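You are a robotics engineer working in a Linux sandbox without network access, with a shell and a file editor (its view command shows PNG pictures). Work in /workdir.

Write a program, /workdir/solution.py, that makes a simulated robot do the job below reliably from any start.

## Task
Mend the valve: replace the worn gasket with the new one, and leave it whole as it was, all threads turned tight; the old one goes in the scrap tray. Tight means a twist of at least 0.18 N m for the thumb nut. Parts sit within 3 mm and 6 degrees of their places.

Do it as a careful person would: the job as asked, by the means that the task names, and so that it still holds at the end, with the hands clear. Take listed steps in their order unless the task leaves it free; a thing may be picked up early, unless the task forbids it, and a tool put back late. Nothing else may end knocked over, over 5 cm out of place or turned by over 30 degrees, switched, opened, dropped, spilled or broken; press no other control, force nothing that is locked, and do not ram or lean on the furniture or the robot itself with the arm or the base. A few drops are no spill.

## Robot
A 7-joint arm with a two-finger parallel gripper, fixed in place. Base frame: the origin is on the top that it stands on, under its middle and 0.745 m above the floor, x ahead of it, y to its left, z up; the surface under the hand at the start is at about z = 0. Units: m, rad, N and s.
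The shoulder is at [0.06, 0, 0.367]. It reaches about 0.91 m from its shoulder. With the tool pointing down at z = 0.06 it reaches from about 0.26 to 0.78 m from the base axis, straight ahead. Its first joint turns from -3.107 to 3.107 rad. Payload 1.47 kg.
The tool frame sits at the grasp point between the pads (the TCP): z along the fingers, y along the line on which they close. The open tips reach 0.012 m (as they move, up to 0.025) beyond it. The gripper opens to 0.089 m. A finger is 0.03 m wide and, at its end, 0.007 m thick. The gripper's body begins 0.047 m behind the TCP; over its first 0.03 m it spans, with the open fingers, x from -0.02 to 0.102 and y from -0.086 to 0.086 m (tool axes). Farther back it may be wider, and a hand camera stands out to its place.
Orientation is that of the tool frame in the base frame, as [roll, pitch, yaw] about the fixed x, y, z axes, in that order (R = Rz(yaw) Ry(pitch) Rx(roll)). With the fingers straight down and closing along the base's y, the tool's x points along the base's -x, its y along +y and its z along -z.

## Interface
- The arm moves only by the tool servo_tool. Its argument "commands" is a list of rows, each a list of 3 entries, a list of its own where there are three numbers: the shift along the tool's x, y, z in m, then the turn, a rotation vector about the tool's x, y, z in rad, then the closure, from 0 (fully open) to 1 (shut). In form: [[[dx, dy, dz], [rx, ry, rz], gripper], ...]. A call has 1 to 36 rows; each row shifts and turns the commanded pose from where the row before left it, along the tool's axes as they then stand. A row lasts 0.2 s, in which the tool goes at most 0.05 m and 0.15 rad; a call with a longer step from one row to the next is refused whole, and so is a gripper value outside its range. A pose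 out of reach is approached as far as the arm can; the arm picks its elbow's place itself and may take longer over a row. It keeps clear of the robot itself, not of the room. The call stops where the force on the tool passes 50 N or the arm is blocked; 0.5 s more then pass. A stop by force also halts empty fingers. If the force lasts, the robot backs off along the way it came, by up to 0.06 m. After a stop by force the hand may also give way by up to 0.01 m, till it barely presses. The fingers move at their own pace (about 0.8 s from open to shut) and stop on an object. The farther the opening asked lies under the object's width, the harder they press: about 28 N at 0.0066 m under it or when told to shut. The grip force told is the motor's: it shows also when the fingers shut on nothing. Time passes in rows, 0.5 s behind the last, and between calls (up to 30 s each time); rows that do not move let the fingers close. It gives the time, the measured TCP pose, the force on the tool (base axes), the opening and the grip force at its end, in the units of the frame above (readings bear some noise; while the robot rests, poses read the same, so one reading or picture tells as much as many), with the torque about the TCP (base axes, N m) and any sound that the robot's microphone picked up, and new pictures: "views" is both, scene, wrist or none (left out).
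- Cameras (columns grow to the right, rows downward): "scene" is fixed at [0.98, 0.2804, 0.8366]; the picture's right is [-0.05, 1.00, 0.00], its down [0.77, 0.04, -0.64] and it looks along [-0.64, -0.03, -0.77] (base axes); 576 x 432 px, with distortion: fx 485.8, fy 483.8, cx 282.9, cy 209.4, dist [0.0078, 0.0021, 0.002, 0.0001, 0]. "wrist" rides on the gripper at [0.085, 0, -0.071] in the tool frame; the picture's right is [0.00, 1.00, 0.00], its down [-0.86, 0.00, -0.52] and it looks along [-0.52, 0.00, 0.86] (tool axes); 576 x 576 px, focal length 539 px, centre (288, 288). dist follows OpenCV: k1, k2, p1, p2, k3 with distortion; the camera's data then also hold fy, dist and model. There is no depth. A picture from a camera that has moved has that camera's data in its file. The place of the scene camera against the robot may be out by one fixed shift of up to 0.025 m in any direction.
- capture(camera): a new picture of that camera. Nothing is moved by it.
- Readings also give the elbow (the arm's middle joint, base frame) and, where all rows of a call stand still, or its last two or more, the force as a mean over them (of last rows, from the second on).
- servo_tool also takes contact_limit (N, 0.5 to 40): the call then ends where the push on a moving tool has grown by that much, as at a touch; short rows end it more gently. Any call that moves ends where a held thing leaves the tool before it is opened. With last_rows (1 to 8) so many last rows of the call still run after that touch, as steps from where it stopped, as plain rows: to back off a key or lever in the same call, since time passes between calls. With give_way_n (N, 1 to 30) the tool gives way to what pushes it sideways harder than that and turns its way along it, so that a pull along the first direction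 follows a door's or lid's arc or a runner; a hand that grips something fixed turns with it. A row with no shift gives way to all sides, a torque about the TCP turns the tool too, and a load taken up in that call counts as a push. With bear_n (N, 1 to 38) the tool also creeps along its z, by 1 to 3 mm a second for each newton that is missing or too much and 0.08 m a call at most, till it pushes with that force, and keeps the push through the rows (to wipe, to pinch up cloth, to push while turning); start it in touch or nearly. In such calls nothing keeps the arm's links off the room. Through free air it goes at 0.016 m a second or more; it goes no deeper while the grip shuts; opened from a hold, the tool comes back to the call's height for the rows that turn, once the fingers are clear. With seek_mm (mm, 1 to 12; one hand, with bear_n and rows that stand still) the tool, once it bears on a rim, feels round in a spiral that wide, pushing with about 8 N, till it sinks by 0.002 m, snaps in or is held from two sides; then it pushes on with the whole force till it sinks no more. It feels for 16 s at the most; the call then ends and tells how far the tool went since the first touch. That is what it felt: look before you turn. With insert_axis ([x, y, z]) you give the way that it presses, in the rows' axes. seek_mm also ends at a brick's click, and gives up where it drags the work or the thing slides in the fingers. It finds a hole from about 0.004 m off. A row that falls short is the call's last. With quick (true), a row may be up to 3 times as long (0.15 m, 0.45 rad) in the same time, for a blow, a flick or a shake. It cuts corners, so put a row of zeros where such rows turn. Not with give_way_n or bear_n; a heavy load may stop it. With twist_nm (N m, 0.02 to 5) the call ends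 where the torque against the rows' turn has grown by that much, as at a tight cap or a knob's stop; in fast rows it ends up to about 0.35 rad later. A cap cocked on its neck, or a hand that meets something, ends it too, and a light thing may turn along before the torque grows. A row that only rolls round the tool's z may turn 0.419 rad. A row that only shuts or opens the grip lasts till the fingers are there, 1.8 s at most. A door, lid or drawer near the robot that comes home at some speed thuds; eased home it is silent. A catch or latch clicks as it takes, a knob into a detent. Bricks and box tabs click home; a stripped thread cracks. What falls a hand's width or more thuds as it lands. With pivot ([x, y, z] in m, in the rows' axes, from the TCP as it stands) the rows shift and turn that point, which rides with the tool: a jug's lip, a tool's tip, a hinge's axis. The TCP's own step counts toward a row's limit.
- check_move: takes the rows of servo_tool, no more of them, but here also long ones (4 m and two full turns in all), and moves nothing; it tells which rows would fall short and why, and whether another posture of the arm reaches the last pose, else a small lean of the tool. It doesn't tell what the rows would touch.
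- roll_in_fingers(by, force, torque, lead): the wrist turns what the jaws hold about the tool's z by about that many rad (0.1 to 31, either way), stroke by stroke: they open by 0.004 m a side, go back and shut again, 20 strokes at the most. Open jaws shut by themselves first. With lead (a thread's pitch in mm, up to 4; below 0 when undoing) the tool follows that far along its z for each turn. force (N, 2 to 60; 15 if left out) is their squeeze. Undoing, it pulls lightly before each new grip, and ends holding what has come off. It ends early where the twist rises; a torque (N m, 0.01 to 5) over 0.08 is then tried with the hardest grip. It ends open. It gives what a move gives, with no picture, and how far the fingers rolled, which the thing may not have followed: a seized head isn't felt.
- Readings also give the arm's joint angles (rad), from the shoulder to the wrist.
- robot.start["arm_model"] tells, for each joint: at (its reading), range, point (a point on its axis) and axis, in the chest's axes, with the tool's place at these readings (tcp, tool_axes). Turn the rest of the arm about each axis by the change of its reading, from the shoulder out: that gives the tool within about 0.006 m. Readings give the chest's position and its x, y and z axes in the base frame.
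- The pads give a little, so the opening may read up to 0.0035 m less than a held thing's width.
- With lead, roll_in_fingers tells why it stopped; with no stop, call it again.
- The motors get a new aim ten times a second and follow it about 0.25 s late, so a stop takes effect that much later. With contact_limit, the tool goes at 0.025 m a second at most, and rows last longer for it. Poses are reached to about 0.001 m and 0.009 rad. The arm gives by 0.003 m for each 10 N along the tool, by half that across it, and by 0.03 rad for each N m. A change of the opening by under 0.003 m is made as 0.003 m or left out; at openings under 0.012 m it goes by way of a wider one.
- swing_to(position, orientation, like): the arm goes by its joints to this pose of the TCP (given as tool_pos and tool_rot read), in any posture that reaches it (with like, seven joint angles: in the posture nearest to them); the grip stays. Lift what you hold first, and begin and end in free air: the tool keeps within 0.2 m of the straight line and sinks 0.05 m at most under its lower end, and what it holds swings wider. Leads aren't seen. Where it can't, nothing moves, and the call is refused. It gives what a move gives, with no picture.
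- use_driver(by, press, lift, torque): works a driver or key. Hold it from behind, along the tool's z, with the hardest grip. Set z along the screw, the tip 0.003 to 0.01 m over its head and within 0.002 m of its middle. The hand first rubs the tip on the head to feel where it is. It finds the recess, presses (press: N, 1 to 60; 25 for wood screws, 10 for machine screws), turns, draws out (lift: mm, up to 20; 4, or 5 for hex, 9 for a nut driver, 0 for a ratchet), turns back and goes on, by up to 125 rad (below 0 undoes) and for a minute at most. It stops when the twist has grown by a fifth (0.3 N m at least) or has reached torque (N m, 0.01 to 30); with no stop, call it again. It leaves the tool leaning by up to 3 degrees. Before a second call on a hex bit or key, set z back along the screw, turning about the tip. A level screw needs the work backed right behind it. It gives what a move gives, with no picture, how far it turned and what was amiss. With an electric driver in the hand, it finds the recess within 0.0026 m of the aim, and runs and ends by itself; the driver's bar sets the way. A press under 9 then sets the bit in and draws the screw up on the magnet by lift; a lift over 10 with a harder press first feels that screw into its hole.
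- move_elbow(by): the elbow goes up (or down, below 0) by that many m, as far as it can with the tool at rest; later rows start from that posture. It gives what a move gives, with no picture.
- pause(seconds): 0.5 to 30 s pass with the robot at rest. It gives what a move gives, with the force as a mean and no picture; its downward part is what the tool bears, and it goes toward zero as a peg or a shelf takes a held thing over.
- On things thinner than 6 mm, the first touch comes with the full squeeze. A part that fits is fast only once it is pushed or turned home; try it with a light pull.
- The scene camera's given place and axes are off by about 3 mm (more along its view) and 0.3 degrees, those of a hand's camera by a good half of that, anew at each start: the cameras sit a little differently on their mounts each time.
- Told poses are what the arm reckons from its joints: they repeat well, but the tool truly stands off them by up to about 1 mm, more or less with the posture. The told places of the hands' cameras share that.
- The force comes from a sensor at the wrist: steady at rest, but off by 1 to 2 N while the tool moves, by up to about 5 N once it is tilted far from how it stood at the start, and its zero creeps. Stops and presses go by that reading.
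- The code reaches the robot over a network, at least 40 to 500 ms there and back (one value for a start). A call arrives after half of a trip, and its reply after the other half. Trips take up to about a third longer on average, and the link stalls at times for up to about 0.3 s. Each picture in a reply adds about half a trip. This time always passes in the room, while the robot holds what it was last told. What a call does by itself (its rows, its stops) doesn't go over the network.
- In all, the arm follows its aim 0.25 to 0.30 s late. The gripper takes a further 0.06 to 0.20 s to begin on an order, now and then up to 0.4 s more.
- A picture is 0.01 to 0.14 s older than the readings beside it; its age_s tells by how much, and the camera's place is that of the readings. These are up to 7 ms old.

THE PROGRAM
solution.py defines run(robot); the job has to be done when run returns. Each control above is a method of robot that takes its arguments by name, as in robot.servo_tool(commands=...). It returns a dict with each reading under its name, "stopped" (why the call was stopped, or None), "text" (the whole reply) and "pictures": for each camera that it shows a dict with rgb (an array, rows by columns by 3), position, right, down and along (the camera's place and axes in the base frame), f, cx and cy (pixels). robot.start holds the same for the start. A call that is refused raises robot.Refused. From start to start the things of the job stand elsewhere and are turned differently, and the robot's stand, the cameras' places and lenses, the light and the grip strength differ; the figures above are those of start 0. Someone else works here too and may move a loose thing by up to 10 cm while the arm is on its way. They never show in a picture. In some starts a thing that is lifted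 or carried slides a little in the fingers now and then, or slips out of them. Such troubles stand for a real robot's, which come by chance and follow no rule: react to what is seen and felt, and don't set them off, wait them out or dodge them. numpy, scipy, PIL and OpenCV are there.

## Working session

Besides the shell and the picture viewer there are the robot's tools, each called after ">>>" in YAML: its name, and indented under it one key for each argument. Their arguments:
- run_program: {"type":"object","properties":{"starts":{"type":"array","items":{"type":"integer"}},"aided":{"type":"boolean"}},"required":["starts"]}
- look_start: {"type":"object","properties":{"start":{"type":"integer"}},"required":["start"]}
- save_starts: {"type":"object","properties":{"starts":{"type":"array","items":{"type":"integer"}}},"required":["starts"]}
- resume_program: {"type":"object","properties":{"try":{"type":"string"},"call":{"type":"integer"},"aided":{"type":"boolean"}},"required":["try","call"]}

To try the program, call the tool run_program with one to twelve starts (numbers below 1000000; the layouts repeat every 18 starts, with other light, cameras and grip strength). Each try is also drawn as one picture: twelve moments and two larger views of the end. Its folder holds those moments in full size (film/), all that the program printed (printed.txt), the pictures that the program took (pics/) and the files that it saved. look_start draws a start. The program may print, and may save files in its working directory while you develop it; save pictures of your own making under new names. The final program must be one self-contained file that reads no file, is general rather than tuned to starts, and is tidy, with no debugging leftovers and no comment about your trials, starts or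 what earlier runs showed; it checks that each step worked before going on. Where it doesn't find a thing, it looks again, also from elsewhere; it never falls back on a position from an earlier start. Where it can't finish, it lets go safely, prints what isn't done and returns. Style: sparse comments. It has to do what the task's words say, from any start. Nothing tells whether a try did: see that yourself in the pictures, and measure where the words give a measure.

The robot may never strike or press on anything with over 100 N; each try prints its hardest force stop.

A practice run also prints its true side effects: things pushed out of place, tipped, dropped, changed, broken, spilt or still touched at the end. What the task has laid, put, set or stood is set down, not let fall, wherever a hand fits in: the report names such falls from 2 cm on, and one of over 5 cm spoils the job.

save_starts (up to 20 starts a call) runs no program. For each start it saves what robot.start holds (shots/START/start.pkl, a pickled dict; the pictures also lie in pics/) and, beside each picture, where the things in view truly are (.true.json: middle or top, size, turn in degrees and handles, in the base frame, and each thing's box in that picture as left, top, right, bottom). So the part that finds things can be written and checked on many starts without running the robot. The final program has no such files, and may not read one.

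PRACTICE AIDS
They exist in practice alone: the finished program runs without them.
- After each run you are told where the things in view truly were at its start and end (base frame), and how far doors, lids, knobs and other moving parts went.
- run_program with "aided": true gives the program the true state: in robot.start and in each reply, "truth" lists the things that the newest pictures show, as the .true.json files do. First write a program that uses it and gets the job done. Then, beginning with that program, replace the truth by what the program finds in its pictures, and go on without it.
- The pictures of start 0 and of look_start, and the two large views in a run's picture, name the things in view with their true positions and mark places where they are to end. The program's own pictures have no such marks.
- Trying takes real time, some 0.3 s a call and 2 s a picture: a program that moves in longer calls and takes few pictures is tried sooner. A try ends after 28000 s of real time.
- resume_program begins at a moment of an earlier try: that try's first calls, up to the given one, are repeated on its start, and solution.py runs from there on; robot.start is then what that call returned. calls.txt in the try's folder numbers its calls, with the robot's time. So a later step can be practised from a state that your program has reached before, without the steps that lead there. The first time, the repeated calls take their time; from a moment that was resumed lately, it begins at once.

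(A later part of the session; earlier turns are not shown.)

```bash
            return True
        self.aim, self.readings = abreast(self.pose), min(readings, 2)
        return False

    def roll(self, angle, pitch=0.0, step=0.41, start=None, **guards):
        """Opens or shuts as set, then turns clockwise about the fingers' axis, sinking as on a thread."""
        start = self.aim if start is None else start
        angles = np.linspace(0, angle, int(abs(angle) / step) + 2)[1:]
        turning = [start @ level(pitch * a / (2 * PI) * UP, a) for a in angles]
        return self.follow([self.aim, *line(self.aim, start, 0.01), *turning], **guards)

''' + s[b:]
s = s.replace("self.opening, self.holding = opening, 0.0", "self.opening, self.holding = opening, False")
open('src/e_arm.py', 'w').write(s)
# bench
s = open('src/f_bench.py').read()
a = s.index('        top = votes > 0')
s = s[:a] + '''        top, past = votes > 0, past_edge(pictures, self.grid)
        for middle, radius, _ in known:
            top |= beside(self.grid, middle) < radius + 0.012
        top = ndimage.binary_opening(ndimage.binary_closing(top) & ~past, iterations=2)
        labels, _ = ndimage.label(top)
        top = labels == labels[len(steps) // 2, len(steps) // 2]
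        self.margin, self.space = depth_inside(top), depth_inside(ndimage.binary_closing(top | past, iterations=4))

    def cells(self, points):
        ij = np.clip(np.rint((points - self.origin)[..., :2] / CELL), 0, len(self.grid) - 1).astype(int)
        return ij[..., 0], ij[..., 1]

    def inland(self, points):
        """How far the points lie from the bench's edge and from things unknown."""
        return self.margin[self.cells(points)]

    def gap(self, points, things=()):
        """The room round the points, of which a little is left past the edge; things are (middle, radius, top)."""
        cells, rise = self.cells(points), points[..., 2] / 4
        room = np.maximum(self.margin[cells] + rise, np.minimum(self.space[cells] + rise, 0.008))
        for middle, radius, top in things:
            room = np.minimum(room, np.maximum(beside(points, middle) - radius, points[..., 2] - top))
        return room

''' + s[s.index('    def parking'):]
s = s.replace("part.opening / 2", "part.hold.opening / 2").replace("part.grips[0]", "part.hold.frames[0]")
s = s.replace('''def strain(hand):''', '''def depth_inside(mask):
    return CELL * (ndimage.distance_transform_edt(mask) - ndimage.distance_transform_edt(~mask))


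def beside(points, middle):
    return np.hypot(points[..., 0] - middle[0], points[..., 1] - middle[1])


def strain(hand):''')
open('src/f_bench.py', 'w').write(s)
EOF
cat > src/g_job.py <<'EOF'


PITCH = 0.001
NUT_TURNS = 6.1
SEEN = 0.35
TALLEST = 0.29
# Where a part is to go: its poses, the height from which it is felt down, and how closely it has to lie.
Place = namedtuple('Place', 'poses lead slack')


def viewpoint(point, distance):
    """A pose of the hand whose camera has the point in its middle."""
    tilt = np.interp(apart(point, SHOULDER), [0.3, 0.85], [0, 0.85])
    hand = hand_at((0, 0, 0), azimuth(frame(point)), tilt)
    return frame(point - apply(hand, LENS + distance * LENS_AXIS)) @ hand


class Site:
    """What is known of the workplace, and how to get about in it."""

    def __init__(self, robot):
        self.arm = Arm(robot)
        self.handle, self.nuts, self.lid, self.rotor, self.worn, self.new = make_parts()
        self.parts = [self.handle, *self.nuts, self.lid, self.rotor, self.worn, self.new]
        self.valve = self.tray = self.bench = self.load = None
        self.clutter = []

    def things(self, *without):
        """(middle, radius, top) of what is known to stand on the bench."""
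        things = STAND + self.clutter
        for part in self.parts:
            if part.pose is not None and part not in without:
                things += part.bulk()
        if self.valve is not None:
            things += [(self.valve[:3, 3], 0.1, 0.05), (self.valve[:3, 3], 0.062, 0.08)]
            things += [(stud, 0.014, 0.098) for stud in apply(self.valve, polar(STUD_CIRCLE, STUD_ANGLES))]
        if self.tray is not None:
            things += [(apply(self.tray @ T, np.array([0.037, 0.037, 0])), 0.055, 0.022) for T in turns(4)]
        return things

    def travel(self, goal):
        """Gets the hand to the goal, by way of a change of posture if the arm winds itself up."""
        with suppress(Cramped):
            self.cross(goal)
            if not self.arm.twisted:
                return
        bearing, _, _, _, *lean = coordinates(self.arm.aim)
        if self.valve is not None:
            bearing = azimuth(self.valve)
        self.arm.untwist(from_coordinates([bearing, 0.38 + 0.2 * lean[1], 0.32, 0, *lean]))
        self.cross(goal)

    def cross(self, goal):
        """Goes up, across and down, so that the hand and its load pass over everything."""
        arm, load = self.arm, self.load
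        low = np.vstack([HAND, fingertips(arm.opening), *([apply(load.held, load.hull)] if load else [])])
        points = np.vstack([apply(T, low) - T[2, 3] * UP for T in [arm.aim, *way(arm.aim, goal, 0.02)]])
        height = max(arm.aim[2, 3], goal[2, 3], 0.01 - points[:, 2].min())
        for middle, radius, top in self.things(load):
            height = np.max(top + 0.018 - points[beside(points, middle) < radius + 0.015, 2], initial=height)
        if self.bench:
            height = np.max(TALLEST - points[self.bench.gap(points + height * UP) < -0.01, 2], initial=height)
        stops = raised(arm.aim, height - arm.aim[2, 3]), raised(goal, height - goal[2, 3]), goal
        for stop, step in zip(stops, (0.03, 0.03, 0.022)):
            if max(differ(arm.aim, stop)) > 0.002:
                arm.move(stop, step)

    def look(self, point, distance, shift=(0, 0, 0)):
        """A picture of the point from that far, or from high up where there is no room."""
        hand = frame(shift) @ viewpoint(point, distance)
        if self.bench is None or self.bench.gap(apply(hand, HAND), self.things()).min() < 0.005:
            hand = frame(shift) @ viewpoint(point, 0.45)
            hand[2, 3] = max(hand[2, 3], TALLEST + 0.03)
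        self.arm.opening = FULL_OPEN
        self.travel(hand)
        return self.arm.picture()

    def views(self, middle):
        """Pictures from high above, of the middle first and then of rings round it."""
        offsets = [np.zeros(3), *polar(0.2, np.arange(6) * PI / 3), *polar(0.38, np.arange(10) * PI / 5)]
        for point in middle * [1, 1, 0] + np.array(offsets):
            if 0.15 < apart(point, SHOULDER) < 0.95:
                with suppress(Blocked):
                    yield self.look(point, 0.5)

    def search(self, name, spot, least, middle, pictures=()):
        """The best sighting in the given pictures, or else the first one on a look round."""
        found, views = best_of(map(spot, pictures)), self.views(middle)
        while found.quality < least:
            picture = next(views, None)
            if picture is None:
                raise Stuck(f'the {name} is nowhere to be seen')
            found = spot(picture)
        return found.pose

    def survey(self):
        arm = self.arm
        scene = arm.picture('scene')
        rough = self.search('valve', spot_valve, 0.35, SHOULDER + [0.4, 0, 0], [scene])
        bearing, pictures = azimuth(rough), []
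        station = SHOULDER + polar(max(apart(rough[:3, 3], SHOULDER), 0.36), bearing, 0.34)
        for heading in bearing + np.array([2.36, 0.79, -0.79, -2.36]):
            self.travel(hand_at(station + polar(0.04, heading), heading))
            pictures.append(arm.picture())
        arm.balance = (WOOD / WOOD[1] / wood_colour(pictures, rough)).astype(np.float32)
        for picture in pictures:
            picture.balance = arm.balance
        self.measure_valve(pictures, rough)
        at = self.valve[:3, 3]
        self.tray = self.search('scrap tray', spot_tray, 0.3, at, [*pictures, scene])
        pictures += [self.look(point, 0.45) for point in ((self.tray[:3, 3] + at) / 2, self.tray[:3, 3])]
        self.tray = self.search('scrap tray', spot_tray, 0.7, self.tray[:3, 3], pictures)

        def spot_gasket(picture):
            return best_of(self.new.standing(picture, lambda places: places[beside(places, at) > 0.02][:5]))

        self.new.pose = self.search('new gasket', spot_gasket, 0.5, at, pictures)
        self.bench = Bench(self.valve, pictures, self.things())

    def measure_valve(self, pictures, rough):
        """Finds the valve and the camera's own error together, from far and near at several headings."""
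        arm, sightings = self.arm, []

        def sight(picture, guess, accuracy):
            found = locate([picture], lambda T: VALVE, [guess], (0.004, 0.004, 0.002, 0, 0, 0.05))
            if found.quality > 0.55:
                sightings.append((picture, found.pose, accuracy))

        for picture in chain(pictures, takewhile(lambda _: not sightings, self.views(rough[:3, 3]))):
            spotted = spot_valve(picture)
            if spotted.quality > 0.35:
                sight(picture, spotted.pose, 0.001)
        if not sightings:
            raise Stuck('the valve could not be made out')
        valve, _ = calibrate(sightings)
        for off in (-2.1, 0.0, 2.1):
            self.travel(hand_at(valve[:3, 3] + 0.215 * UP, azimuth(valve) + off))
            sight(arm.picture(), valve, 0.0003)
        self.valve, arm.lens = calibrate(sightings)
        for picture in pictures:
            picture.eye = picture.told @ arm.lens
        seats = [HANDLE_Z * UP, *polar(STUD_CIRCLE, STUD_ANGLES, NUT_Z), LID_Z * UP, ROTOR_Z * UP, GASKET_Z * UP]
        for part, seat in zip(self.parts, seats):
            part.pose = part.home = self.valve @ frame(seat)

    def match(self, part, picture, guess, spread, **about):
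        upright = lean_of(guess) < TIPPED
        solids = part.solids if upright else part.tipped
        found = locate([picture], lambda T: solids + placed(BODY, inv(T) @ self.valve), [guess], spread, **about)
        pose = part.turned_like(found.pose, guess)
        if part is self.rotor and upright:
            pose = pose @ level((0, 0, 0), rib_turn(picture, pose))
        return Fit(found.quality, pose)

    def see(self, part):
        """Looks at the part from where the hand is; tells how far it is from where it was thought."""
        found = self.match(part, self.arm.picture(), part.pose, (0.003, 0.003, 0.0005, 0, 0, 0.08))
        if found.quality < SEEN:
            raise Lost(f'the {part.name} is not where it was')
        shift, _ = differ(found.pose, part.pose)
        part.pose = found.pose
        return shift

    def see_in_hand(self, part):
        """Measures how the part sits in the fingers; tells whether it shows there."""
        picture, hand = self.arm.picture(), self.arm.pose
        pads = hand @ frame((0, 0, 0.015))
        still, slid = (self.match(part, picture, hand @ part.held, spread, about=lambda T: pads) for spread in
                       ((0.001, 0.0005, 0.0007, 0.005, 0.01, 0.02), (0.003, 0.001, 0.004, 0.02, 0.1, 0.08)))
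        found = slid if slid.quality > still.quality + 0.04 else still
        if found.quality > SEEN:
            part.pose, part.held = found.pose, inv(hand) @ found.pose
        return found.quality > SEEN

    def find(self, part):
        """Looks round for the part, whichever way up it lies."""
        ruled_out = [other.middle for other in self.parts if other is not part and other.name == part.name]
        for picture in self.views(part.middle):
            for quality, rough in self.sightings(part, picture, ruled_out):
                middle = apply(rough, part.heart)
                if quality > 0.45 and all(np.linalg.norm(middle - other) > 0.012 for other in ruled_out):
                    if self.examine(part, rough):
                        return
                    ruled_out.append(middle)
        raise Stuck(f'the {part.name} is nowhere to be seen')

    def sightings(self, part, picture, ruled_out):
        def choose(places):
            for other in ruled_out:
                places = places[np.linalg.norm(picture.project(places) - picture.project(other), axis=1) > 14]
            return places[np.argsort(self.bench.inland(places) < -0.03, kind='stable')[:5]]

        for guess in part.pose, part.home:
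            if guess is not None:
                yield self.match(part, picture, guess, (0.004, 0.004, 0.004, 0.08, 0.08, 0.1))
        yield from part.standing(picture, choose)
        yield from part.lying(picture, choose, self.valve)

    def examine(self, part, rough):
        """Makes out from three near views how the part lies; tells whether it is there at all."""
        middle, pictures = apply(rough, part.heart), []
        for shift in polar(0.06, STUD_ANGLES):
            with suppress(Blocked):
                pictures.append(self.look(middle, 0.28, shift))
        if len(pictures) < 2:
            return False
        found = part.make_out(pictures, [rough, *(frame(middle) @ T for T in part.attitudes)], self.valve)
        if found.quality < 0.45 or part.bottom(found.pose) < -0.008:
            return False
        part.pose = part.turned_like(part.settled(found.pose), part.pose)
        return True


class Job(Site):
    """Handles the parts."""

    def __init__(self, robot):
        super().__init__(robot)
        self.gape = FULL_OPEN  # the opening that lets go of what was last gripped
        self.target = None  # the pose that the hand was last making for
        self.failed = []

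    def round_about(self, part, pose):
        """The things near that pose of the part, but for those that it sits in or on."""
        middle = apply(pose, part.heart)
        return [thing for thing in self.things(part) if thing[1] < apart(thing[0], middle) < 0.4]

    def awkward(self, hand, opening, things):
        """How hard it is to bring the hand to that pose."""
        room = self.bench.gap(apply(hand, np.vstack([HAND, fingertips(opening)])), things).min()
        tried = sum(distance < 0.012 and angle < 0.4 for distance, angle in (differ(hand, T) for T in self.failed))
        return strain(hand) + 100 * max(0.012 - room, 0) + 1000 * max(-headroom(hand, opening), 0) + 2 * tried

    def best_grip(self, part, goals):
        here, there = self.round_about(part, part.pose), self.round_about(part, goals[0])

        def cost(grip):
            novel = part.habit is not None and not np.allclose(grip, part.habit)
            return (self.awkward(part.pose @ grip, part.hold.opening, here) + 0.3 * novel
                    + min(self.awkward(T @ grip, part.hold.opening, there) for T in goals))

        return min(part.hold.frames, key=cost)

    def reach(self, part, grip, hold):
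        """Brings the open fingers round the part, following it if it is moved meanwhile."""
        def backed(distance):
            return frame(distance * axis + hold.slide * aside) @ part.pose @ grip

        arm, self.target = self.arm, part.pose @ grip
        arm.opening = self.gape = hold.opening
        axis = part.pose[:3, 2] if part.upright else UP
        aside = polar(1, np.arctan2(part.pose[1, 2], part.pose[0, 2]))
        tips = apply(self.target, fingertips(hold.opening))
        above = (apply(part.pose, part.hull) @ axis).max() - (tips @ axis).min() + 0.008
        for _ in range(4):
            self.travel(backed(above + 0.04))
            if self.see(part) < 0.006:
                arm.move(backed(above), 0.02)
                if self.see(part) < 0.002:
                    break
        else:
            raise Lost(f'the {part.name} does not keep still')
        for goal, direction in [(backed(0), axis), (part.pose @ grip, aside)][:2 if hold.slide else 1]:
            if not (arm.glide(goal, 5, 0.003, direction) or arm.glide(goal, 8, axis=direction)):
                if differ(arm.aim, goal)[0] > 0.003:
                    raise Blocked(f'the fingers would not go round the {part.name}')

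    def pick(self, part, grip, hold):
        """Grips the part, frees it and lifts it clear."""
        arm = self.arm
        self.reach(part, grip, hold)
        part.held = inv(arm.pose) @ part.pose
        arm.set_fingers(0.0)
        if abs(arm.width - hold.width) > 0.0035 or not self.see_in_hand(part) and part.upright:
            raise Blocked(f'the {part.name} could not be gripped')
        at_home = part.home is not None and differ(part.pose, part.home)[0] < 0.008 and part.upright
        if at_home and part.habit is None:
            part.home, part.habit = part.pose, grip
        if at_home and part in self.nuts:
            self.unscrew(part)
        arm.holding, self.load = True, part
        arm.move(raised(arm.aim, part.lead + 0.008 if at_home else 0.02), 0.003 if part is self.handle else 0.01)

    def release(self):
        self.load = None
        self.arm.set_fingers(self.gape)
        self.arm.move(raised(self.arm.aim, 0.04), 0.015)

    def put(self, part, place, takes=None):
        """Lowers the held part until it rests in its place; takes is a further test of that."""
        arm, things = self.arm, self.round_about(part, place.poses[0])
        goal = min(place.poses, key=lambda T: self.awkward(T @ inv(part.held), self.gape, things))
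        self.target = goal @ inv(part.held)
        self.travel(raised(self.target, place.lead + 0.008))
        for nudge in [np.zeros(3), np.zeros(3), *polar(np.linspace(0.001, 0.002, 8), np.arange(8) * 2.4)]:
            self.see_in_hand(part)
            hand = frame(nudge) @ goal @ inv(part.held)
            arm.move(raised(hand, place.lead + 0.003), 0.01)
            for limit in (4, 8):
                if arm.glide(raised(hand, -0.008), limit):
                    raise Blocked(f'nothing bears the {part.name}')
                part.pose = arm.pose @ part.held
                if part.pose[2, 3] < goal[2, 3] + 0.002:
                    if takes is None or takes(part):
                        return
                    break
            arm.move(raised(arm.aim, hand[2, 3] - arm.aim[2, 3] + place.lead + 0.008), 0.01)
        raise Blocked(f'the {part.name} would not go into its place')

    def turn_over(self, part):
        """Picks the part up with the hand leaning one way, and sets it down leaning the other."""
        def cost(grip, slight):
            aside = frame(part.pinch.slide * part.pose[:3, 2] * [1, 1, 0])
            return (slight + min(left for _, left in part.layings(inv(grip)))
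                    + max(self.awkward(T @ part.pose @ grip, part.pinch.opening, here) for T in (np.eye(4), aside)))

        here = self.round_about(part, part.pose)
        options = list(part.pinches())
        if not options:
            raise Stuck(f'there is no hold on the {part.name} as it lies')
        self.pick(part, min(options, key=lambda option: cost(*option))[0], part.pinch)
        spot = self.parking(part).poses[0]
        there = self.round_about(part, spot)
        options = [(spot @ T @ hand, left) for hand, left in part.layings(part.held) for T in turns(18)]
        self.target, _ = min(options, key=lambda option: option[1] + self.awkward(option[0], self.gape, there))
        self.travel(raised(self.target, 0.025))
        self.arm.glide(raised(self.target, -0.001), 4)
        part.pose = self.arm.pose @ part.held
        self.gape = min(self.gape + part.pinch.slide, FULL_OPEN)
        self.release()

    def parking(self, part):
        if part.parking is None:
            booked = [(p.parking, p.radius, p.height) for p in self.parts if p.parking is not None]
            part.parking = self.bench.parking(part, part.middle, self.things(part) + booked)
        return Place([frame(part.parking) @ T for T in turns(18)], 0.004, 0.012)

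    def set_down(self, part):
        """Gets the held part onto the bench, wherever that can be done."""
        for _ in range(3 if part.upright else 0):
            with suppress(Blocked):
                return self.put(part, self.parking(part))
            self.clutter.append((part.parking, part.radius, 0.03))
            part.parking = None
        self.arm.glide(raised(self.arm.aim, -part.bottom(self.arm.aim @ part.held)), 4, 0.004)

    def free_hand(self):
        if self.load:
            with suppress(Stuck):
                if self.arm.holding:
                    self.set_down(self.load)
            self.load.pose = self.arm.pose @ self.load.held
        with suppress(Blocked):
            self.release()

    def carry(self, part, where, takes=None, fasten=None):
        """Takes the part to its place, and starts over when it is lost or the way is barred."""
        for attempt in range(14):
            place = where(part)
            offsets = [np.array(differ(part.pose, T)) / [1, 25] for T in place.poses]
            if not fasten and min(map(max, offsets)) < place.slack * max(1, attempt / 3):
                return
            try:
                if not part.upright:
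                    self.turn_over(part)
                    self.find(part)
                    continue
                self.pick(part, self.best_grip(part, place.poses), part.hold)
                self.put(part, place, takes)
                if fasten:
                    return fasten(part)
                self.release()
                self.see(part)
            except (Lost, Blocked) as setback:
                if isinstance(setback, Blocked):
                    self.failed.append(self.target)
                self.free_hand()
                self.find(part)
        raise Stuck(f'the {part.name} could not be brought to its place')

    def stroke(self, nut, sense, **guards):
        """Turns the nut by as much as the wrist allows: 1 does it up, -1 undoes it."""
        arm = self.arm
        arm.opening, arm.holding, self.load = nut.hold.opening, False, None
        arm.roll(-sense * arm.roll_room()[sense < 0], start=hand_at(nut.pose[:3, 3] + 0.034 * UP, heading_of(arm.aim)))
        arm.trim()
        arm.opening, start = 0.0, coordinates(arm.aim)[3]
        free = arm.roll(sense * arm.roll_room()[sense > 0], PITCH, **guards)
        if arm.width < nut.hold.width - 0.004:
            raise Lost('a thumb nut is not between the fingers')
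        nut.pose = raised(nut.pose, PITCH * (coordinates(arm.aim)[3] - start) / (2 * PI))
        return free

    def withstands(self, pull):
        """Whether the gripped thing stays put under a pull; if not, it is left lifted."""
        hand = self.arm.aim
        if self.arm.glide(raised(hand, 0.006), pull):
            return False
        self.arm.glide(hand, 10)
        return True

    def unscrew(self, nut):
        for _ in range(16):
            self.stroke(nut, -1)
            nut.held = inv(self.arm.aim) @ nut.pose
            if nut.pose[2, 3] - nut.home[2, 3] > NUT_TURNS * PITCH and not self.withstands(6):
                return
        raise Blocked('a thumb nut would not come off')

    def start_thread(self, nut):
        """Turns the held nut back and then onto its stud; tells whether the thread has taken."""
        arm = self.arm
        seat, (back, on) = raised(arm.aim @ nut.held, -0.0005), arm.roll_room()
        angles = [(-a, 0) for a in np.arange(0, back, 0.14)] + [(a - back, a) for a in np.arange(0, back + on, 0.14)]
        arm.follow([level(seat[:3, 3] - PITCH * turned / (2 * PI) * UP, -angle) @ frame(-seat[:3, 3])
                    @ seat @ inv(nut.held) for angle, turned in angles])
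        nut.pose = raised(nut.home, PITCH * (NUT_TURNS - (back + on) / (2 * PI)))
        return self.withstands(4)

    def do_up(self, nut):
        for _ in range(16):
            step = 0.41 if nut.pose[2, 3] - nut.home[2, 3] > 1.2 * PITCH else 0.15
            if not self.stroke(nut, 1, step=step, twist_nm=0.18) and self.tighten(nut):
                if nut.pose[2, 3] - nut.home[2, 3] > 2.5 * PITCH:
                    break
                return self.release()
        raise Blocked('a thumb nut would not come tight on the lid')

    def tighten(self, nut):
        """Turns on in small steps until the twist holds; tells whether it does."""
        arm = self.arm
        if arm.roll_room()[1] < 1.5:
            arm.set_fingers(nut.hold.opening)
            arm.roll(-1.5)
            arm.set_fingers(0.0)
        twists = []
        while len(twists) < 18 and (len(twists) < 2 or min(twists[-2:]) < 0.27):
            arm.roll(0.07, PITCH)
            twists.append(arm.twist)
        return min(twists[-2:]) >= 0.27 or np.median(twists[-7:]) > 0.2

    def plan(self):
        self.survey()
        for part in (self.lid, self.rotor, self.handle, *self.nuts):
            self.parking(part)

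    def take_off(self, part):
        self.carry(part, self.parking)

    def put_on(self, part, count=1, lift=0.0, **hooks):
        poses = [raised(part.home, lift) @ T for T in turns(count)]
        self.carry(part, lambda _: Place(poses, part.lead, 0.003), **hooks)

    def screw_on(self, nut):
        self.put_on(nut, 24, NUT_TURNS * PITCH, takes=self.start_thread, fasten=self.do_up)

    def scrap(self, gasket):
        def in_tray(_):
            self.tray = self.search('scrap tray', spot_tray, 0.5, self.tray[:3, 3])
            return Place([raised(self.tray, 0.004) @ T for T in turns(18)], 0.022, 0.02)

        self.carry(gasket, in_tray)
        self.new.home = gasket.home

    def snap_on(self, handle):
        arm = self.arm
        arm.replies = ''
        for _ in range(5):
            self.put_on(handle, lift=0.0007)
            top = hand_at(handle.pose[:3, 3] + (handle.height + 0.025) * UP, azimuth(handle.pose))
            with suppress(Lost, Blocked):
                self.travel(raised(top, 0.02))
                arm.set_fingers(0.0)
                arm.glide(raised(top, -0.004), 3)
                arm.follow([arm.aim] * 20, bear_n=38, give_way_n=2)
                arm.move(raised(arm.aim, 0.04), 0.015)
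            if 'snap' in arm.replies:
                return
            self.find(handle)
        raise Stuck('the handle did not snap on')

    def inspect(self):
        def whole(picture):
            return locate([picture], lambda T: VALVE, [self.valve], (0.002, 0.002, 0.001, 0, 0, 0.02))

        self.search('whole valve', whole, 0.55, self.valve[:3, 3])

    def steps(self):
        return [('look the valve over', self.plan),
                ('pull the handle off', self.take_off, self.handle),
                *((f'undo nut {k}', self.take_off, nut) for k, nut in enumerate(self.nuts, 1)),
                ('lift the lid off', self.take_off, self.lid),
                ('lift the rotor out', self.take_off, self.rotor),
                ('put the worn gasket in the scrap tray', self.scrap, self.worn),
                ('fit the new gasket', self.put_on, self.new, 5),
                ('put the rotor back', self.put_on, self.rotor),
                ('put the lid back', self.put_on, self.lid),
                *((f'do up nut {k}', self.screw_on, nut) for k, nut in enumerate(self.nuts, 1)),
                ('press the handle on', self.snap_on, self.handle),
                ('check the result', self.inspect)]

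    def withdraw(self):
        self.free_hand()
        with suppress(Blocked):
            self.arm.move(raised(self.arm.aim, max(TALLEST - self.arm.aim[2, 3], 0)))


def run(robot):
    job = Job(robot)
    steps = job.steps()
    try:
        while steps:
            _, step, *arguments = steps[0]
            step(*arguments)
            steps.pop(0)
    except Stuck as reason:
        print(f'Stopped: {reason}. Not done: {", ".join(name for name, *_ in steps)}.')
    job.withdraw()
EOF
python3 - <<'EOF'
import sys; sys.path.insert(0, '/workdir')
from ed import sub
sub('g', '''        for picture in chain(pictures, takewhile(lambda _: not sightings, self.views(rough[:3, 3]))):
            spotted = spot_valve(picture)
            if spotted.quality > 0.35:
                sight(picture, spotted.pose, 0.001)
        if not sightings:
            raise Stuck('the valve could not be made out')
''', '''        self.search('valve', lambda picture: sight(picture, spot_valve(picture), 0.001), 0.55, rough[:3, 3], pictures)
''')
sub('g', '''        def sight(picture, guess, accuracy):
            found = locate([picture], lambda T: VALVE, [guess], (0.004, 0.004, 0.002, 0, 0, 0.05))
            if found.quality > 0.55:
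                sightings.append((picture, found.pose, accuracy))
''', '''        def sight(picture, guess, accuracy):
            if guess.quality < 0.35:
                return guess
            found = locate([picture], lambda T: VALVE, [guess.pose], (0.004, 0.004, 0.002, 0, 0, 0.05))
            if found.quality >= 0.55:
                sightings.append((picture, found.pose, accuracy))
            return found
''')
sub('g', "sight(arm.picture(), valve, 0.0003)", "sight(arm.picture(), Fit(1.0, valve), 0.0003)")
EOF
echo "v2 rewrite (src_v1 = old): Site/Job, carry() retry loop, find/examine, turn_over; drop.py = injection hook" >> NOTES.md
```

```text
(no output)
```

```bash
cd /workdir && ls && wc -l src/*.py log.py drop.py && cat mk.sh && cat src/a_base.py
```

```text
__pycache__
a.txt
all.txt
b.txt
dev.py
drop.py
drops.py
e1.py
e2.py
e3.py
ed.py
good1.py
kin.py
lastpics.py
lib.py
log.py
mk.sh
mont.py
park.py
pics
puts.py
runs
shots
slides.py
solution.py
src
src_v1
start0
t1.py
t2.py
t3.py
t4.py
t5.py
viz.py
x.py
  118 src/a_base.py
   96 src/b_look.py
  218 src/c_fit.py
  237 src/d_parts.py
  156 src/e_arm.py
  111 src/f_bench.py
  516 src/g_job.py
   86 log.py
   27 drop.py
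 1565 total
#!/bin/sh
cd /workdir
if [ "$1" = final ]; then cat src/*.py > solution.py; else cat src/*.py log.py $1 > solution.py; fi
python3 -m py_compile solution.py && wc -l solution.py
"""Replaces the gasket of a six-way valve."""
from collections import namedtuple
from contextlib import suppress
from dataclasses import dataclass
from functools import cached_property
from itertools import combinations, product

import cv2
import numpy as np
from scipy import ndimage
from scipy.optimize import least_squares
from scipy.spatial.transform import Rotation

PI = np.pi
UP = np.array([0.0, 0.0, 1.0])
SHOULDER = np.array([0.06, 0.0, 0.0])
FULL_OPEN = 0.0888
LENS = np.array([0.085, 0.0, -0.071])
LENS_AXIS = np.array([-0.517, 0.0, 0.856])
# Low points of the hand in the tool frame: finger roots, body, camera, the box on its back, and wrist.
HAND = np.array([*product((-0.02, 0.02), (-0.05, 0.05), [-0.02]), *product((-0.02, 0.04), (-0.07, 0, 0.07), [-0.047]),
                 *product([0.105], (-0.045, 0, 0.045), [-0.047]), *product([-0.085], (-0.04, 0.04), [-0.08]),
                 *product([-0.05], (-0.04, 0.04), (-0.16, -0.25))])


class Stuck(Exception):
    """A step cannot be finished."""


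class Lost(Stuck):
    """A part is not where it was thought to be."""


class Blocked(Stuck):
    """The hand cannot get there this way."""


class Cramped(Blocked):
    """The arm cannot get there in its present posture."""


def wrap(angle, period=2 * PI):
    return (angle + period / 2) % period - period / 2


def polar(radius, angle, z=0.0):
    return np.stack(np.broadcast_arrays(radius * np.cos(angle), radius * np.sin(angle), z), -1)


def frame(pos=(0, 0, 0), turn=(0, 0, 0)):
    T = np.eye(4)
    T[:3, :3] = Rotation.from_rotvec(turn).as_matrix()
    T[:3, 3] = pos
    return T


def level(pos, yaw=0.0):
    return frame(pos, (0, 0, yaw))


def hand_at(pos, yaw, tilt=0.0):
    """Fingers down, the camera's side towards yaw; tilt swings the tips to that side."""
    return level(pos, yaw) @ frame(turn=(PI, 0, 0)) @ frame(turn=(0, tilt, 0))


def raised(T, dz):
    return frame(dz * UP) @ T


def inv(T):
    return np.linalg.inv(T)


def apply(T, points):
    return points @ T[:3, :3].T + T[:3, 3]


def turn_of(T):
    return Rotation.from_matrix(T[:3, :3]).as_rotvec()


def yaw_of(T):
    return np.arctan2(T[1, 0] - T[0, 1], T[0, 0] + T[1, 1])


def heading_of(T):
    return np.arctan2(T[0, 1], -T[1, 1])


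def lean_of(T):
    return np.arccos(np.clip(T[2, 2], -1, 1))


def apart(a, b):
    return np.hypot(a[0] - b[0], a[1] - b[1])


def differ(a, b):
    """How far apart two poses are, and by what angle."""
    return np.linalg.norm(a[:3, 3] - b[:3, 3]), np.linalg.norm(turn_of(inv(a) @ b))


def turns(count):
    return [level((0, 0, 0), 2 * PI * k / count) for k in range(count)]


def tip_reach(opening):
    return np.interp(opening, [0.026, 0.036, 0.045, 0.06, FULL_OPEN], [0.025, 0.0245, 0.0235, 0.021, 0.0125])


def fingertips(opening):
    return np.array(list(product((-0.015, 0.015), (-opening / 2 - 0.01, opening / 2 + 0.01),
                                 [tip_reach(opening - 0.012)])))


def headroom(hand, opening):
    """How far the hand may sink before it comes too near the bench."""
    return min(apply(hand, fingertips(opening))[:, 2].min() - 0.0015, apply(hand, HAND)[:, 2].min() - 0.008)
```

```bash
cd /workdir && cat src/b_*.py src/c_fit.py
```

```text
# Boxes round a finger: half width, inner and outer face from the pad, end from the tip.
FINGER = [(0.0155, -0.0002, 0.0085, 0.0), (0.011, 0.005, 0.015, -0.017), (0.014, 0.005, 0.032, -0.042)]


def ramp(value, low, high):
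    return np.clip((value - low) / (high - low), 0, 1)


def blobs(mask, least):
    count, _, stats, middles = cv2.connectedComponentsWithStats(mask.astype(np.uint8))
    return [middles[k] for k in np.argsort(-stats[:, 4]) if k and stats[k, 4] >= least]


def sample(image, uv):
    uv = uv.astype(np.float32)
    return cv2.remap(image, uv[..., 0], uv[..., 1], cv2.INTER_LINEAR, borderMode=cv2.BORDER_REPLICATE)


class Picture:
    def __init__(self, data, hand=None, opening=None):
        self.rgb = np.asarray(data['rgb'], np.uint8)
        self.told = np.eye(4)
        self.told[:3] = np.array([data['right'], data['down'], data['along'], data['position']]).T
        self.eye = self.told
        self.focal = np.array([data['f'], data.get('fy', data['f'])])
        self.centre = np.array([data['cx'], data['cy']])
        self.size = np.array(self.rgb.shape[1::-1])
        self.hand, self.opening = hand, opening
        self.balance = np.ones(3, np.float32)
        self.colours = {}
        if np.any(data.get('dist', 0)):
            K = np.array([[self.focal[0], 0, self.centre[0]], [0, self.focal[1], self.centre[1]], [0, 0, 1]])
            self.rgb = cv2.undistort(self.rgb, K, np.array(data['dist'], float))
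        self.smooth = cv2.GaussianBlur(self.rgb.astype(np.float32), (0, 0), 0.8)

    def project(self, points):
        q = (points - self.eye[:3, 3]) @ self.eye[:3, :3]
        return q[..., :2] / np.maximum(q[..., 2:], 1e-3) * self.focal + self.centre - 0.5

    def rays(self, uv):
        flat = (np.asarray(uv) + 0.5 - self.centre) / self.focal
        return flat @ self.eye[:3, :2].T + self.eye[:3, 2]

    def unproject(self, uv, z):
        ray = self.rays(uv)
        return self.eye[:3, 3] + ray * (z - self.eye[2, 3]) / np.minimum(ray[..., 2:], -1e-3)

    def pixel(self, image, uv, default=0):
        ij = np.rint(uv).astype(int)
        inside = np.all((ij >= 0) & (ij < self.size), -1)
        ij[~inside] = 0
        return np.where(inside, image[ij[..., 1], ij[..., 0]], default)

    def read(self, image, points, default=0):
        return self.pixel(image, self.project(points), default)

    @cached_property
    def clear(self):
        """The pixels that are off the border and not covered by the fingers."""
        mask = np.zeros(self.rgb.shape[:2], np.uint8)
        mask[4:-4, 4:-4] = 1
        if self.hand is not None:
            tip = tip_reach(self.opening)
            for side in (-1, 1):
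                for half, near, far, end in FINGER:
                    corners = list(product((-half, half), side * (self.opening / 2 + np.array([near, far])),
                                           (tip + end, tip - 0.065)))
                    uv = self.project(apply(self.hand, np.array(corners)))
                    cv2.fillConvexPoly(mask, cv2.convexHull(np.rint(uv).astype(np.int32)), 0)
        return mask > 0

    def colour(self, name):
        if name not in self.colours:
            self.colours[name] = colour_map(name, cv2.split(self.smooth * self.balance)).astype(np.float32)
        return self.colours[name]


def excess(a, b, rgb):
    return (a - b) / (np.maximum.reduce(rgb) + 12)


def colour_map(name, rgb):
    """Rises by about 1 from other things to a thing of that colour."""
    r, g, b = rgb
    if name == 'yellow':
        return 2 * ramp(excess(np.minimum(2 * g - r, r), b, rgb), 0.04, 0.38)
    if name == 'blue':
        return 2 * ramp(excess(b, np.maximum(r, g), rgb), 0.03, 0.39)
    if name == 'dark':
        return -np.log(r + g + b + 30) / 0.5
    if name in ('white', 'grey'):
        return np.log(b + 10) / 0.35
    warm, sunny = ramp(excess(r, g, rgb), 0.22, 0.36), ramp(excess(g, b, rgb), 0.11, 0.19)
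    return warm * (sunny if name == 'orange' else 1 - sunny)


PLAN_CELL = 0.003


class Solid:
    """A tube (size: its radius) or a box (size: its half sides), upright in its frame."""

    def __init__(self, colour, low, high, size, hole=0.0, at=np.eye(4)):
        self.colour, self.low, self.high, self.size, self.hole, self.at = colour, low, high, size, hole, at
        self.round = np.isscalar(size)

    def moved(self, T):
        return Solid(self.colour, self.low, self.high, self.size, self.hole, T @ self.at)

    @cached_property
    def rims(self):
        if self.round:
            return [circle(r, z) for r in (self.size, self.hole) if r for z in (self.low, self.high)]
        x, y = self.size
        corners = np.array(list(product((-x, x), (-y, y), (self.low, self.high))))
        return [segment(a, b) for a, b in combinations(corners, 2) if np.sum(a != b) == 1]

    def edges(self, eye):
        """Points on the lines that may show as edges from there, and the lines' directions."""
        lines = list(self.rims)
        x, y, _ = apply(inv(self.at), eye)
        if self.round and np.hypot(x, y) > self.size:
            for angle in np.arctan2(y, x) + np.array([-1, 1]) * np.arccos(self.size / np.hypot(x, y)):
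                lines.append(segment(polar(self.size, angle, self.low), polar(self.size, angle, self.high)))
        points, along = (np.concatenate(a) for a in zip(*lines))
        return apply(self.at, points), along @ self.at[:3, :3].T

    def depth(self, eye, rays):
        start, rays = apply(inv(self.at), eye), rays @ self.at[:3, :3] + 1e-12
        spans = [np.sort((np.array([self.low, self.high]) - start[2]) / rays[:, 2:], 1).T]
        if self.round:
            spans.append(chord(start, rays, self.size))
        else:
            spans += [np.sort((np.array([-h, h]) - start[k]) / rays[:, k:k + 1], 1).T for k, h in enumerate(self.size)]
        enter, leave = np.max([s[0] for s in spans], 0), np.min([s[1] for s in spans], 0)
        if self.hole:
            a, b = chord(start, rays, self.hole)
            enter = np.where((a < enter) & (enter < b), b, enter)
        return np.where((enter < leave) & (enter > 0), enter, np.inf)


def circle(radius, z):
    angles = np.linspace(0, 2 * PI, int(2 * PI * radius / 0.002), endpoint=False)
    return polar(radius, angles, z), polar(1.0, angles + PI / 2)


def segment(a, b):
    length = np.linalg.norm(b - a)
    share = (np.arange(int(length / 0.002) + 1) + 0.5) / (int(length / 0.002) + 1)
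    return a + share[:, None] * (b - a), np.tile((b - a) / length, (len(share), 1))


def chord(start, rays, radius):
    square = np.sum(rays[:, :2] ** 2, 1)
    middle = -rays[:, :2] @ start[:2] / square
    half = np.sqrt(np.maximum(middle ** 2 - (start[:2] @ start[:2] - radius ** 2) / square, 0))
    return middle - half, middle + half


def outline(picture, solids, T):
    """The visible colour borders: points in the model's frame, outward image normals and colours."""
    eye = apply(inv(T), picture.eye[:3, 3])
    edges = [s.edges(eye) for s in solids if s.colour]
    points, along = (np.concatenate(a) for a in zip(*edges))
    own = np.repeat([s.colour for s in solids if s.colour], [len(e[0]) for e in edges])
    uv = picture.project(apply(T, points))
    normal = (picture.project(apply(T, points + 1e-4 * along)) - uv)[:, ::-1] * [1, -1]
    normal /= np.linalg.norm(normal, axis=1, keepdims=True) + 1e-12
    distance = (apply(T, points) - picture.eye[:3, 3]) @ picture.eye[:3, 2]
    names = np.array([s.colour for s in solids] + [''])
    inside = []
    for side in (-0.3, 0.3):
        rays = picture.rays(uv + side * normal) @ T[:3, :3]
        depths = np.array([s.depth(eye, rays) for s in solids] + [distance + 1])
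        inside.append((names[depths.argmin(0)] == own, depths.min(0) - distance))
    (same_a, gap_a), (same_b, gap_b) = inside
    keep = (same_a != same_b) & (np.abs(np.where(same_a, gap_a, gap_b)) < 0.004) & (np.minimum(gap_a, gap_b) > -0.004)
    keep &= picture.pixel(picture.clear, uv, False)
    return points[keep], (normal * np.where(same_a, 1, -1)[:, None])[keep], own[keep]


def colour_along(picture, colours, uv):
    """Each colour's map at that colour's rows of uv."""
    values = np.zeros(uv.shape[:-1], np.float32)
    for name in set(colours):
        values[colours == name] = sample(picture.colour(name), uv[colours == name])
    return values


def match_edges(picture, solids, T, reach):
    """For each point of the outline, the nearby edge in the picture and how sure it is."""
    points, normal, colours = outline(picture, solids, T)
    if not len(points):
        return points, normal, normal, np.zeros(0)
    steps = np.arange(-reach - 2, reach + 2.1, 0.5)
    uv = picture.project(apply(T, points))
    lines = uv[:, None] + steps[:, None] * normal[:, None]
    shade, rgb = colour_along(picture, colours, lines), sample(picture.smooth, lines)
    sure = np.clip(shade[:, :-8] - shade[:, 8:], 0, 1)
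    slope = np.linalg.norm(rgb[:, 2:] - rgb[:, :-2], axis=-1)
    best = np.argmax(np.sqrt(slope[:, 3:-3]) * sure * np.exp(-0.5 * (steps[4:-4] / reach) ** 2), 1)
    rows = np.arange(len(points))
    a, b, c = (slope[rows, best + k] for k in (2, 3, 4))
    offset = steps[best + 4] + np.clip(0.25 * (a - c) / np.minimum(a - 2 * b + c, -1e-3), -0.5, 0.5)
    return points, normal, uv + offset[:, None] * normal, sure[rows, best]


Fit = namedtuple('Fit', 'quality pose')


def shifted(guess, about, change):
    return about @ frame(change[:3], change[3:]) @ inv(about) @ guess


def fit(pictures, shape, guess, spread, about, x):
    """Draws the outline onto the pictures' edges, from x spreads away from the guess."""
    def misses(x):
        T = shifted(guess, about, x * spread)
        return np.concatenate([np.sum((picture.project(apply(T, points)) - found) * normal, 1)
                               for picture, (points, normal, found, _) in zip(pictures, edges)])

    for reach in (7, 7, 5, 4, 3, 2, 2):
        pose = shifted(guess, about, x * spread)
        edges = [match_edges(picture, shape(pose), pose, reach) for picture in pictures]
        sure = np.concatenate([e[3] for e in edges])
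        if sure.sum() < 8:
            return Fit(0.0, guess)
        miss = misses(x)
        J = np.stack([(misses(x + 0.01 * step) - miss) / 0.01 for step in np.eye(6)], 1)
        change = np.zeros(6)
        for tolerance in np.geomspace(reach, max(reach / 4, 0.9), 4):
            weight = sure / (1 + ((miss + J @ change) / tolerance) ** 2) ** 2 * 60 * len(pictures) / len(sure)
            change = -np.linalg.solve(J.T * weight @ J + np.eye(6), J.T * weight @ miss + x)
        x = x + change
    quality = np.sum(sure * (np.abs(misses(x)) < 1.5)) / max(len(sure), 25 * len(pictures))
    return Fit(quality, shifted(guess, about, x * spread))


def rate(picture, solids, guess, about, changes, blur):
    """How well the colours agree with the outline for each small change of the guess."""
    points, normal, colours = outline(picture, solids, guess)
    if len(points) < 15:
        return np.zeros(len(changes))
    some = np.linspace(0, len(points) - 1, min(len(points), 100)).astype(int)
    turned = Rotation.from_rotvec(changes[:, 3:]).as_matrix()
    moved = np.moveaxis(turned @ apply(inv(about) @ guess, points[some]).T, 2, 0) + changes[:, :3]
    uv = picture.project(apply(about, moved))
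    width = max(blur * picture.focal[0] / np.linalg.norm(guess[:3, 3] - picture.eye[:3, 3]), 1.5)
    inner, outer = (colour_along(picture, colours[some], uv + s * normal[some, None]) for s in (-width, width))
    return np.clip(inner - outer, -0.3, 1).mean(0)


def shortlist(pictures, shape, guesses, spread, about, keep, blur=0.0015, tries=500):
    """The guesses that rate best, each with the axes it is moved about and its best move, in spreads."""
    random, rated = np.random.default_rng(0), []
    for guess in guesses:
        axes, x = about(guess), random.normal(size=(tries, 6)) * (spread > 0)
        x[0] = 0
        score = sum(rate(picture, shape(guess), guess, axes, x * spread, blur) for picture in pictures)
        rated.append((score.max(), guess, axes, x[score.argmax()]))
    return [entry[1:] for entry in sorted(rated, key=lambda entry: -entry[0])[:keep]]


def best_of(fits):
    return max(fits, key=lambda found: found.quality, default=Fit(0.0, None))


def locate(pictures, shape, guesses, spread, about=lambda T: level(T[:3, 3])):
    """The best fit near any of the guesses, which may be off by spread along and round the axes about them."""
    spread = np.array(spread, float)
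    starts = shortlist(pictures, shape, guesses * max(4 // len(guesses), 1), spread, about, 4)
    return best_of(fit(pictures, shape, guess, spread, axes, x) for guess, axes, x in starts)


def explore(pictures, shape, guesses, slack, about):
    """Narrows many coarse guesses down to the best fit."""
    for keep, share, blur in ((40, 1.0, 0.0035), (16, 0.5, 0.0025), (8, 0.3, 0.0015)):
        spread = share * np.repeat([slack, 0.16], 3)
        starts = shortlist(pictures, shape, guesses, spread, about, keep, blur, 250)
        guesses = [shifted(guess, axes, x * spread) for guess, axes, x in starts]
    spread = np.repeat([slack / 2, 0.15], 3)
    return best_of(fit(pictures, shape, guess, spread, about(guess), np.zeros(6)) for guess in guesses)


def plan_view(picture, z):
    """A grid on the plane at z, its pixels in the picture, and which of them show."""
    steps = np.arange(-0.5, 0.5, PLAN_CELL)
    x, y = np.meshgrid(steps, steps, indexing='ij')
    grid = picture.unproject(picture.centre, z) + np.stack([x, y, 0 * x], -1)
    uv = picture.project(grid)
    return grid, uv, picture.pixel(picture.clear, uv, False).astype(np.float32)


def stencil(radius):
    half = int(radius / PLAN_CELL) + 4
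    return PLAN_CELL * np.mgrid[-half:half + 1, -half:half + 1]


def likely_places(picture, colour, z, inner, outer):
    """Where on the plane at z the picture shows a ring or disc of that colour, the plainest first."""
    grid, uv, seen = plan_view(picture, z)
    shade = sample(picture.colour(colour), uv) * seen
    r = np.hypot(*stencil(outer))
    ring = (inner <= r) & (r <= outer)
    means = []
    for kernel in (ring, ~ring & (inner - 0.009 < r) & (r < outer + 0.009)):
        kernel = (kernel / kernel.sum()).astype(np.float32)
        share = cv2.filter2D(seen, -1, kernel)
        means.append(np.where(share > 0.55, cv2.filter2D(shade, -1, kernel) / np.maximum(share, 0.1), np.nan))
    response = np.nan_to_num(means[0] - means[1])
    peaks = (response > 0.15) & (response == ndimage.maximum_filter(response, 9))
    return grid[peaks][np.argsort(-response[peaks])[:30]]
```

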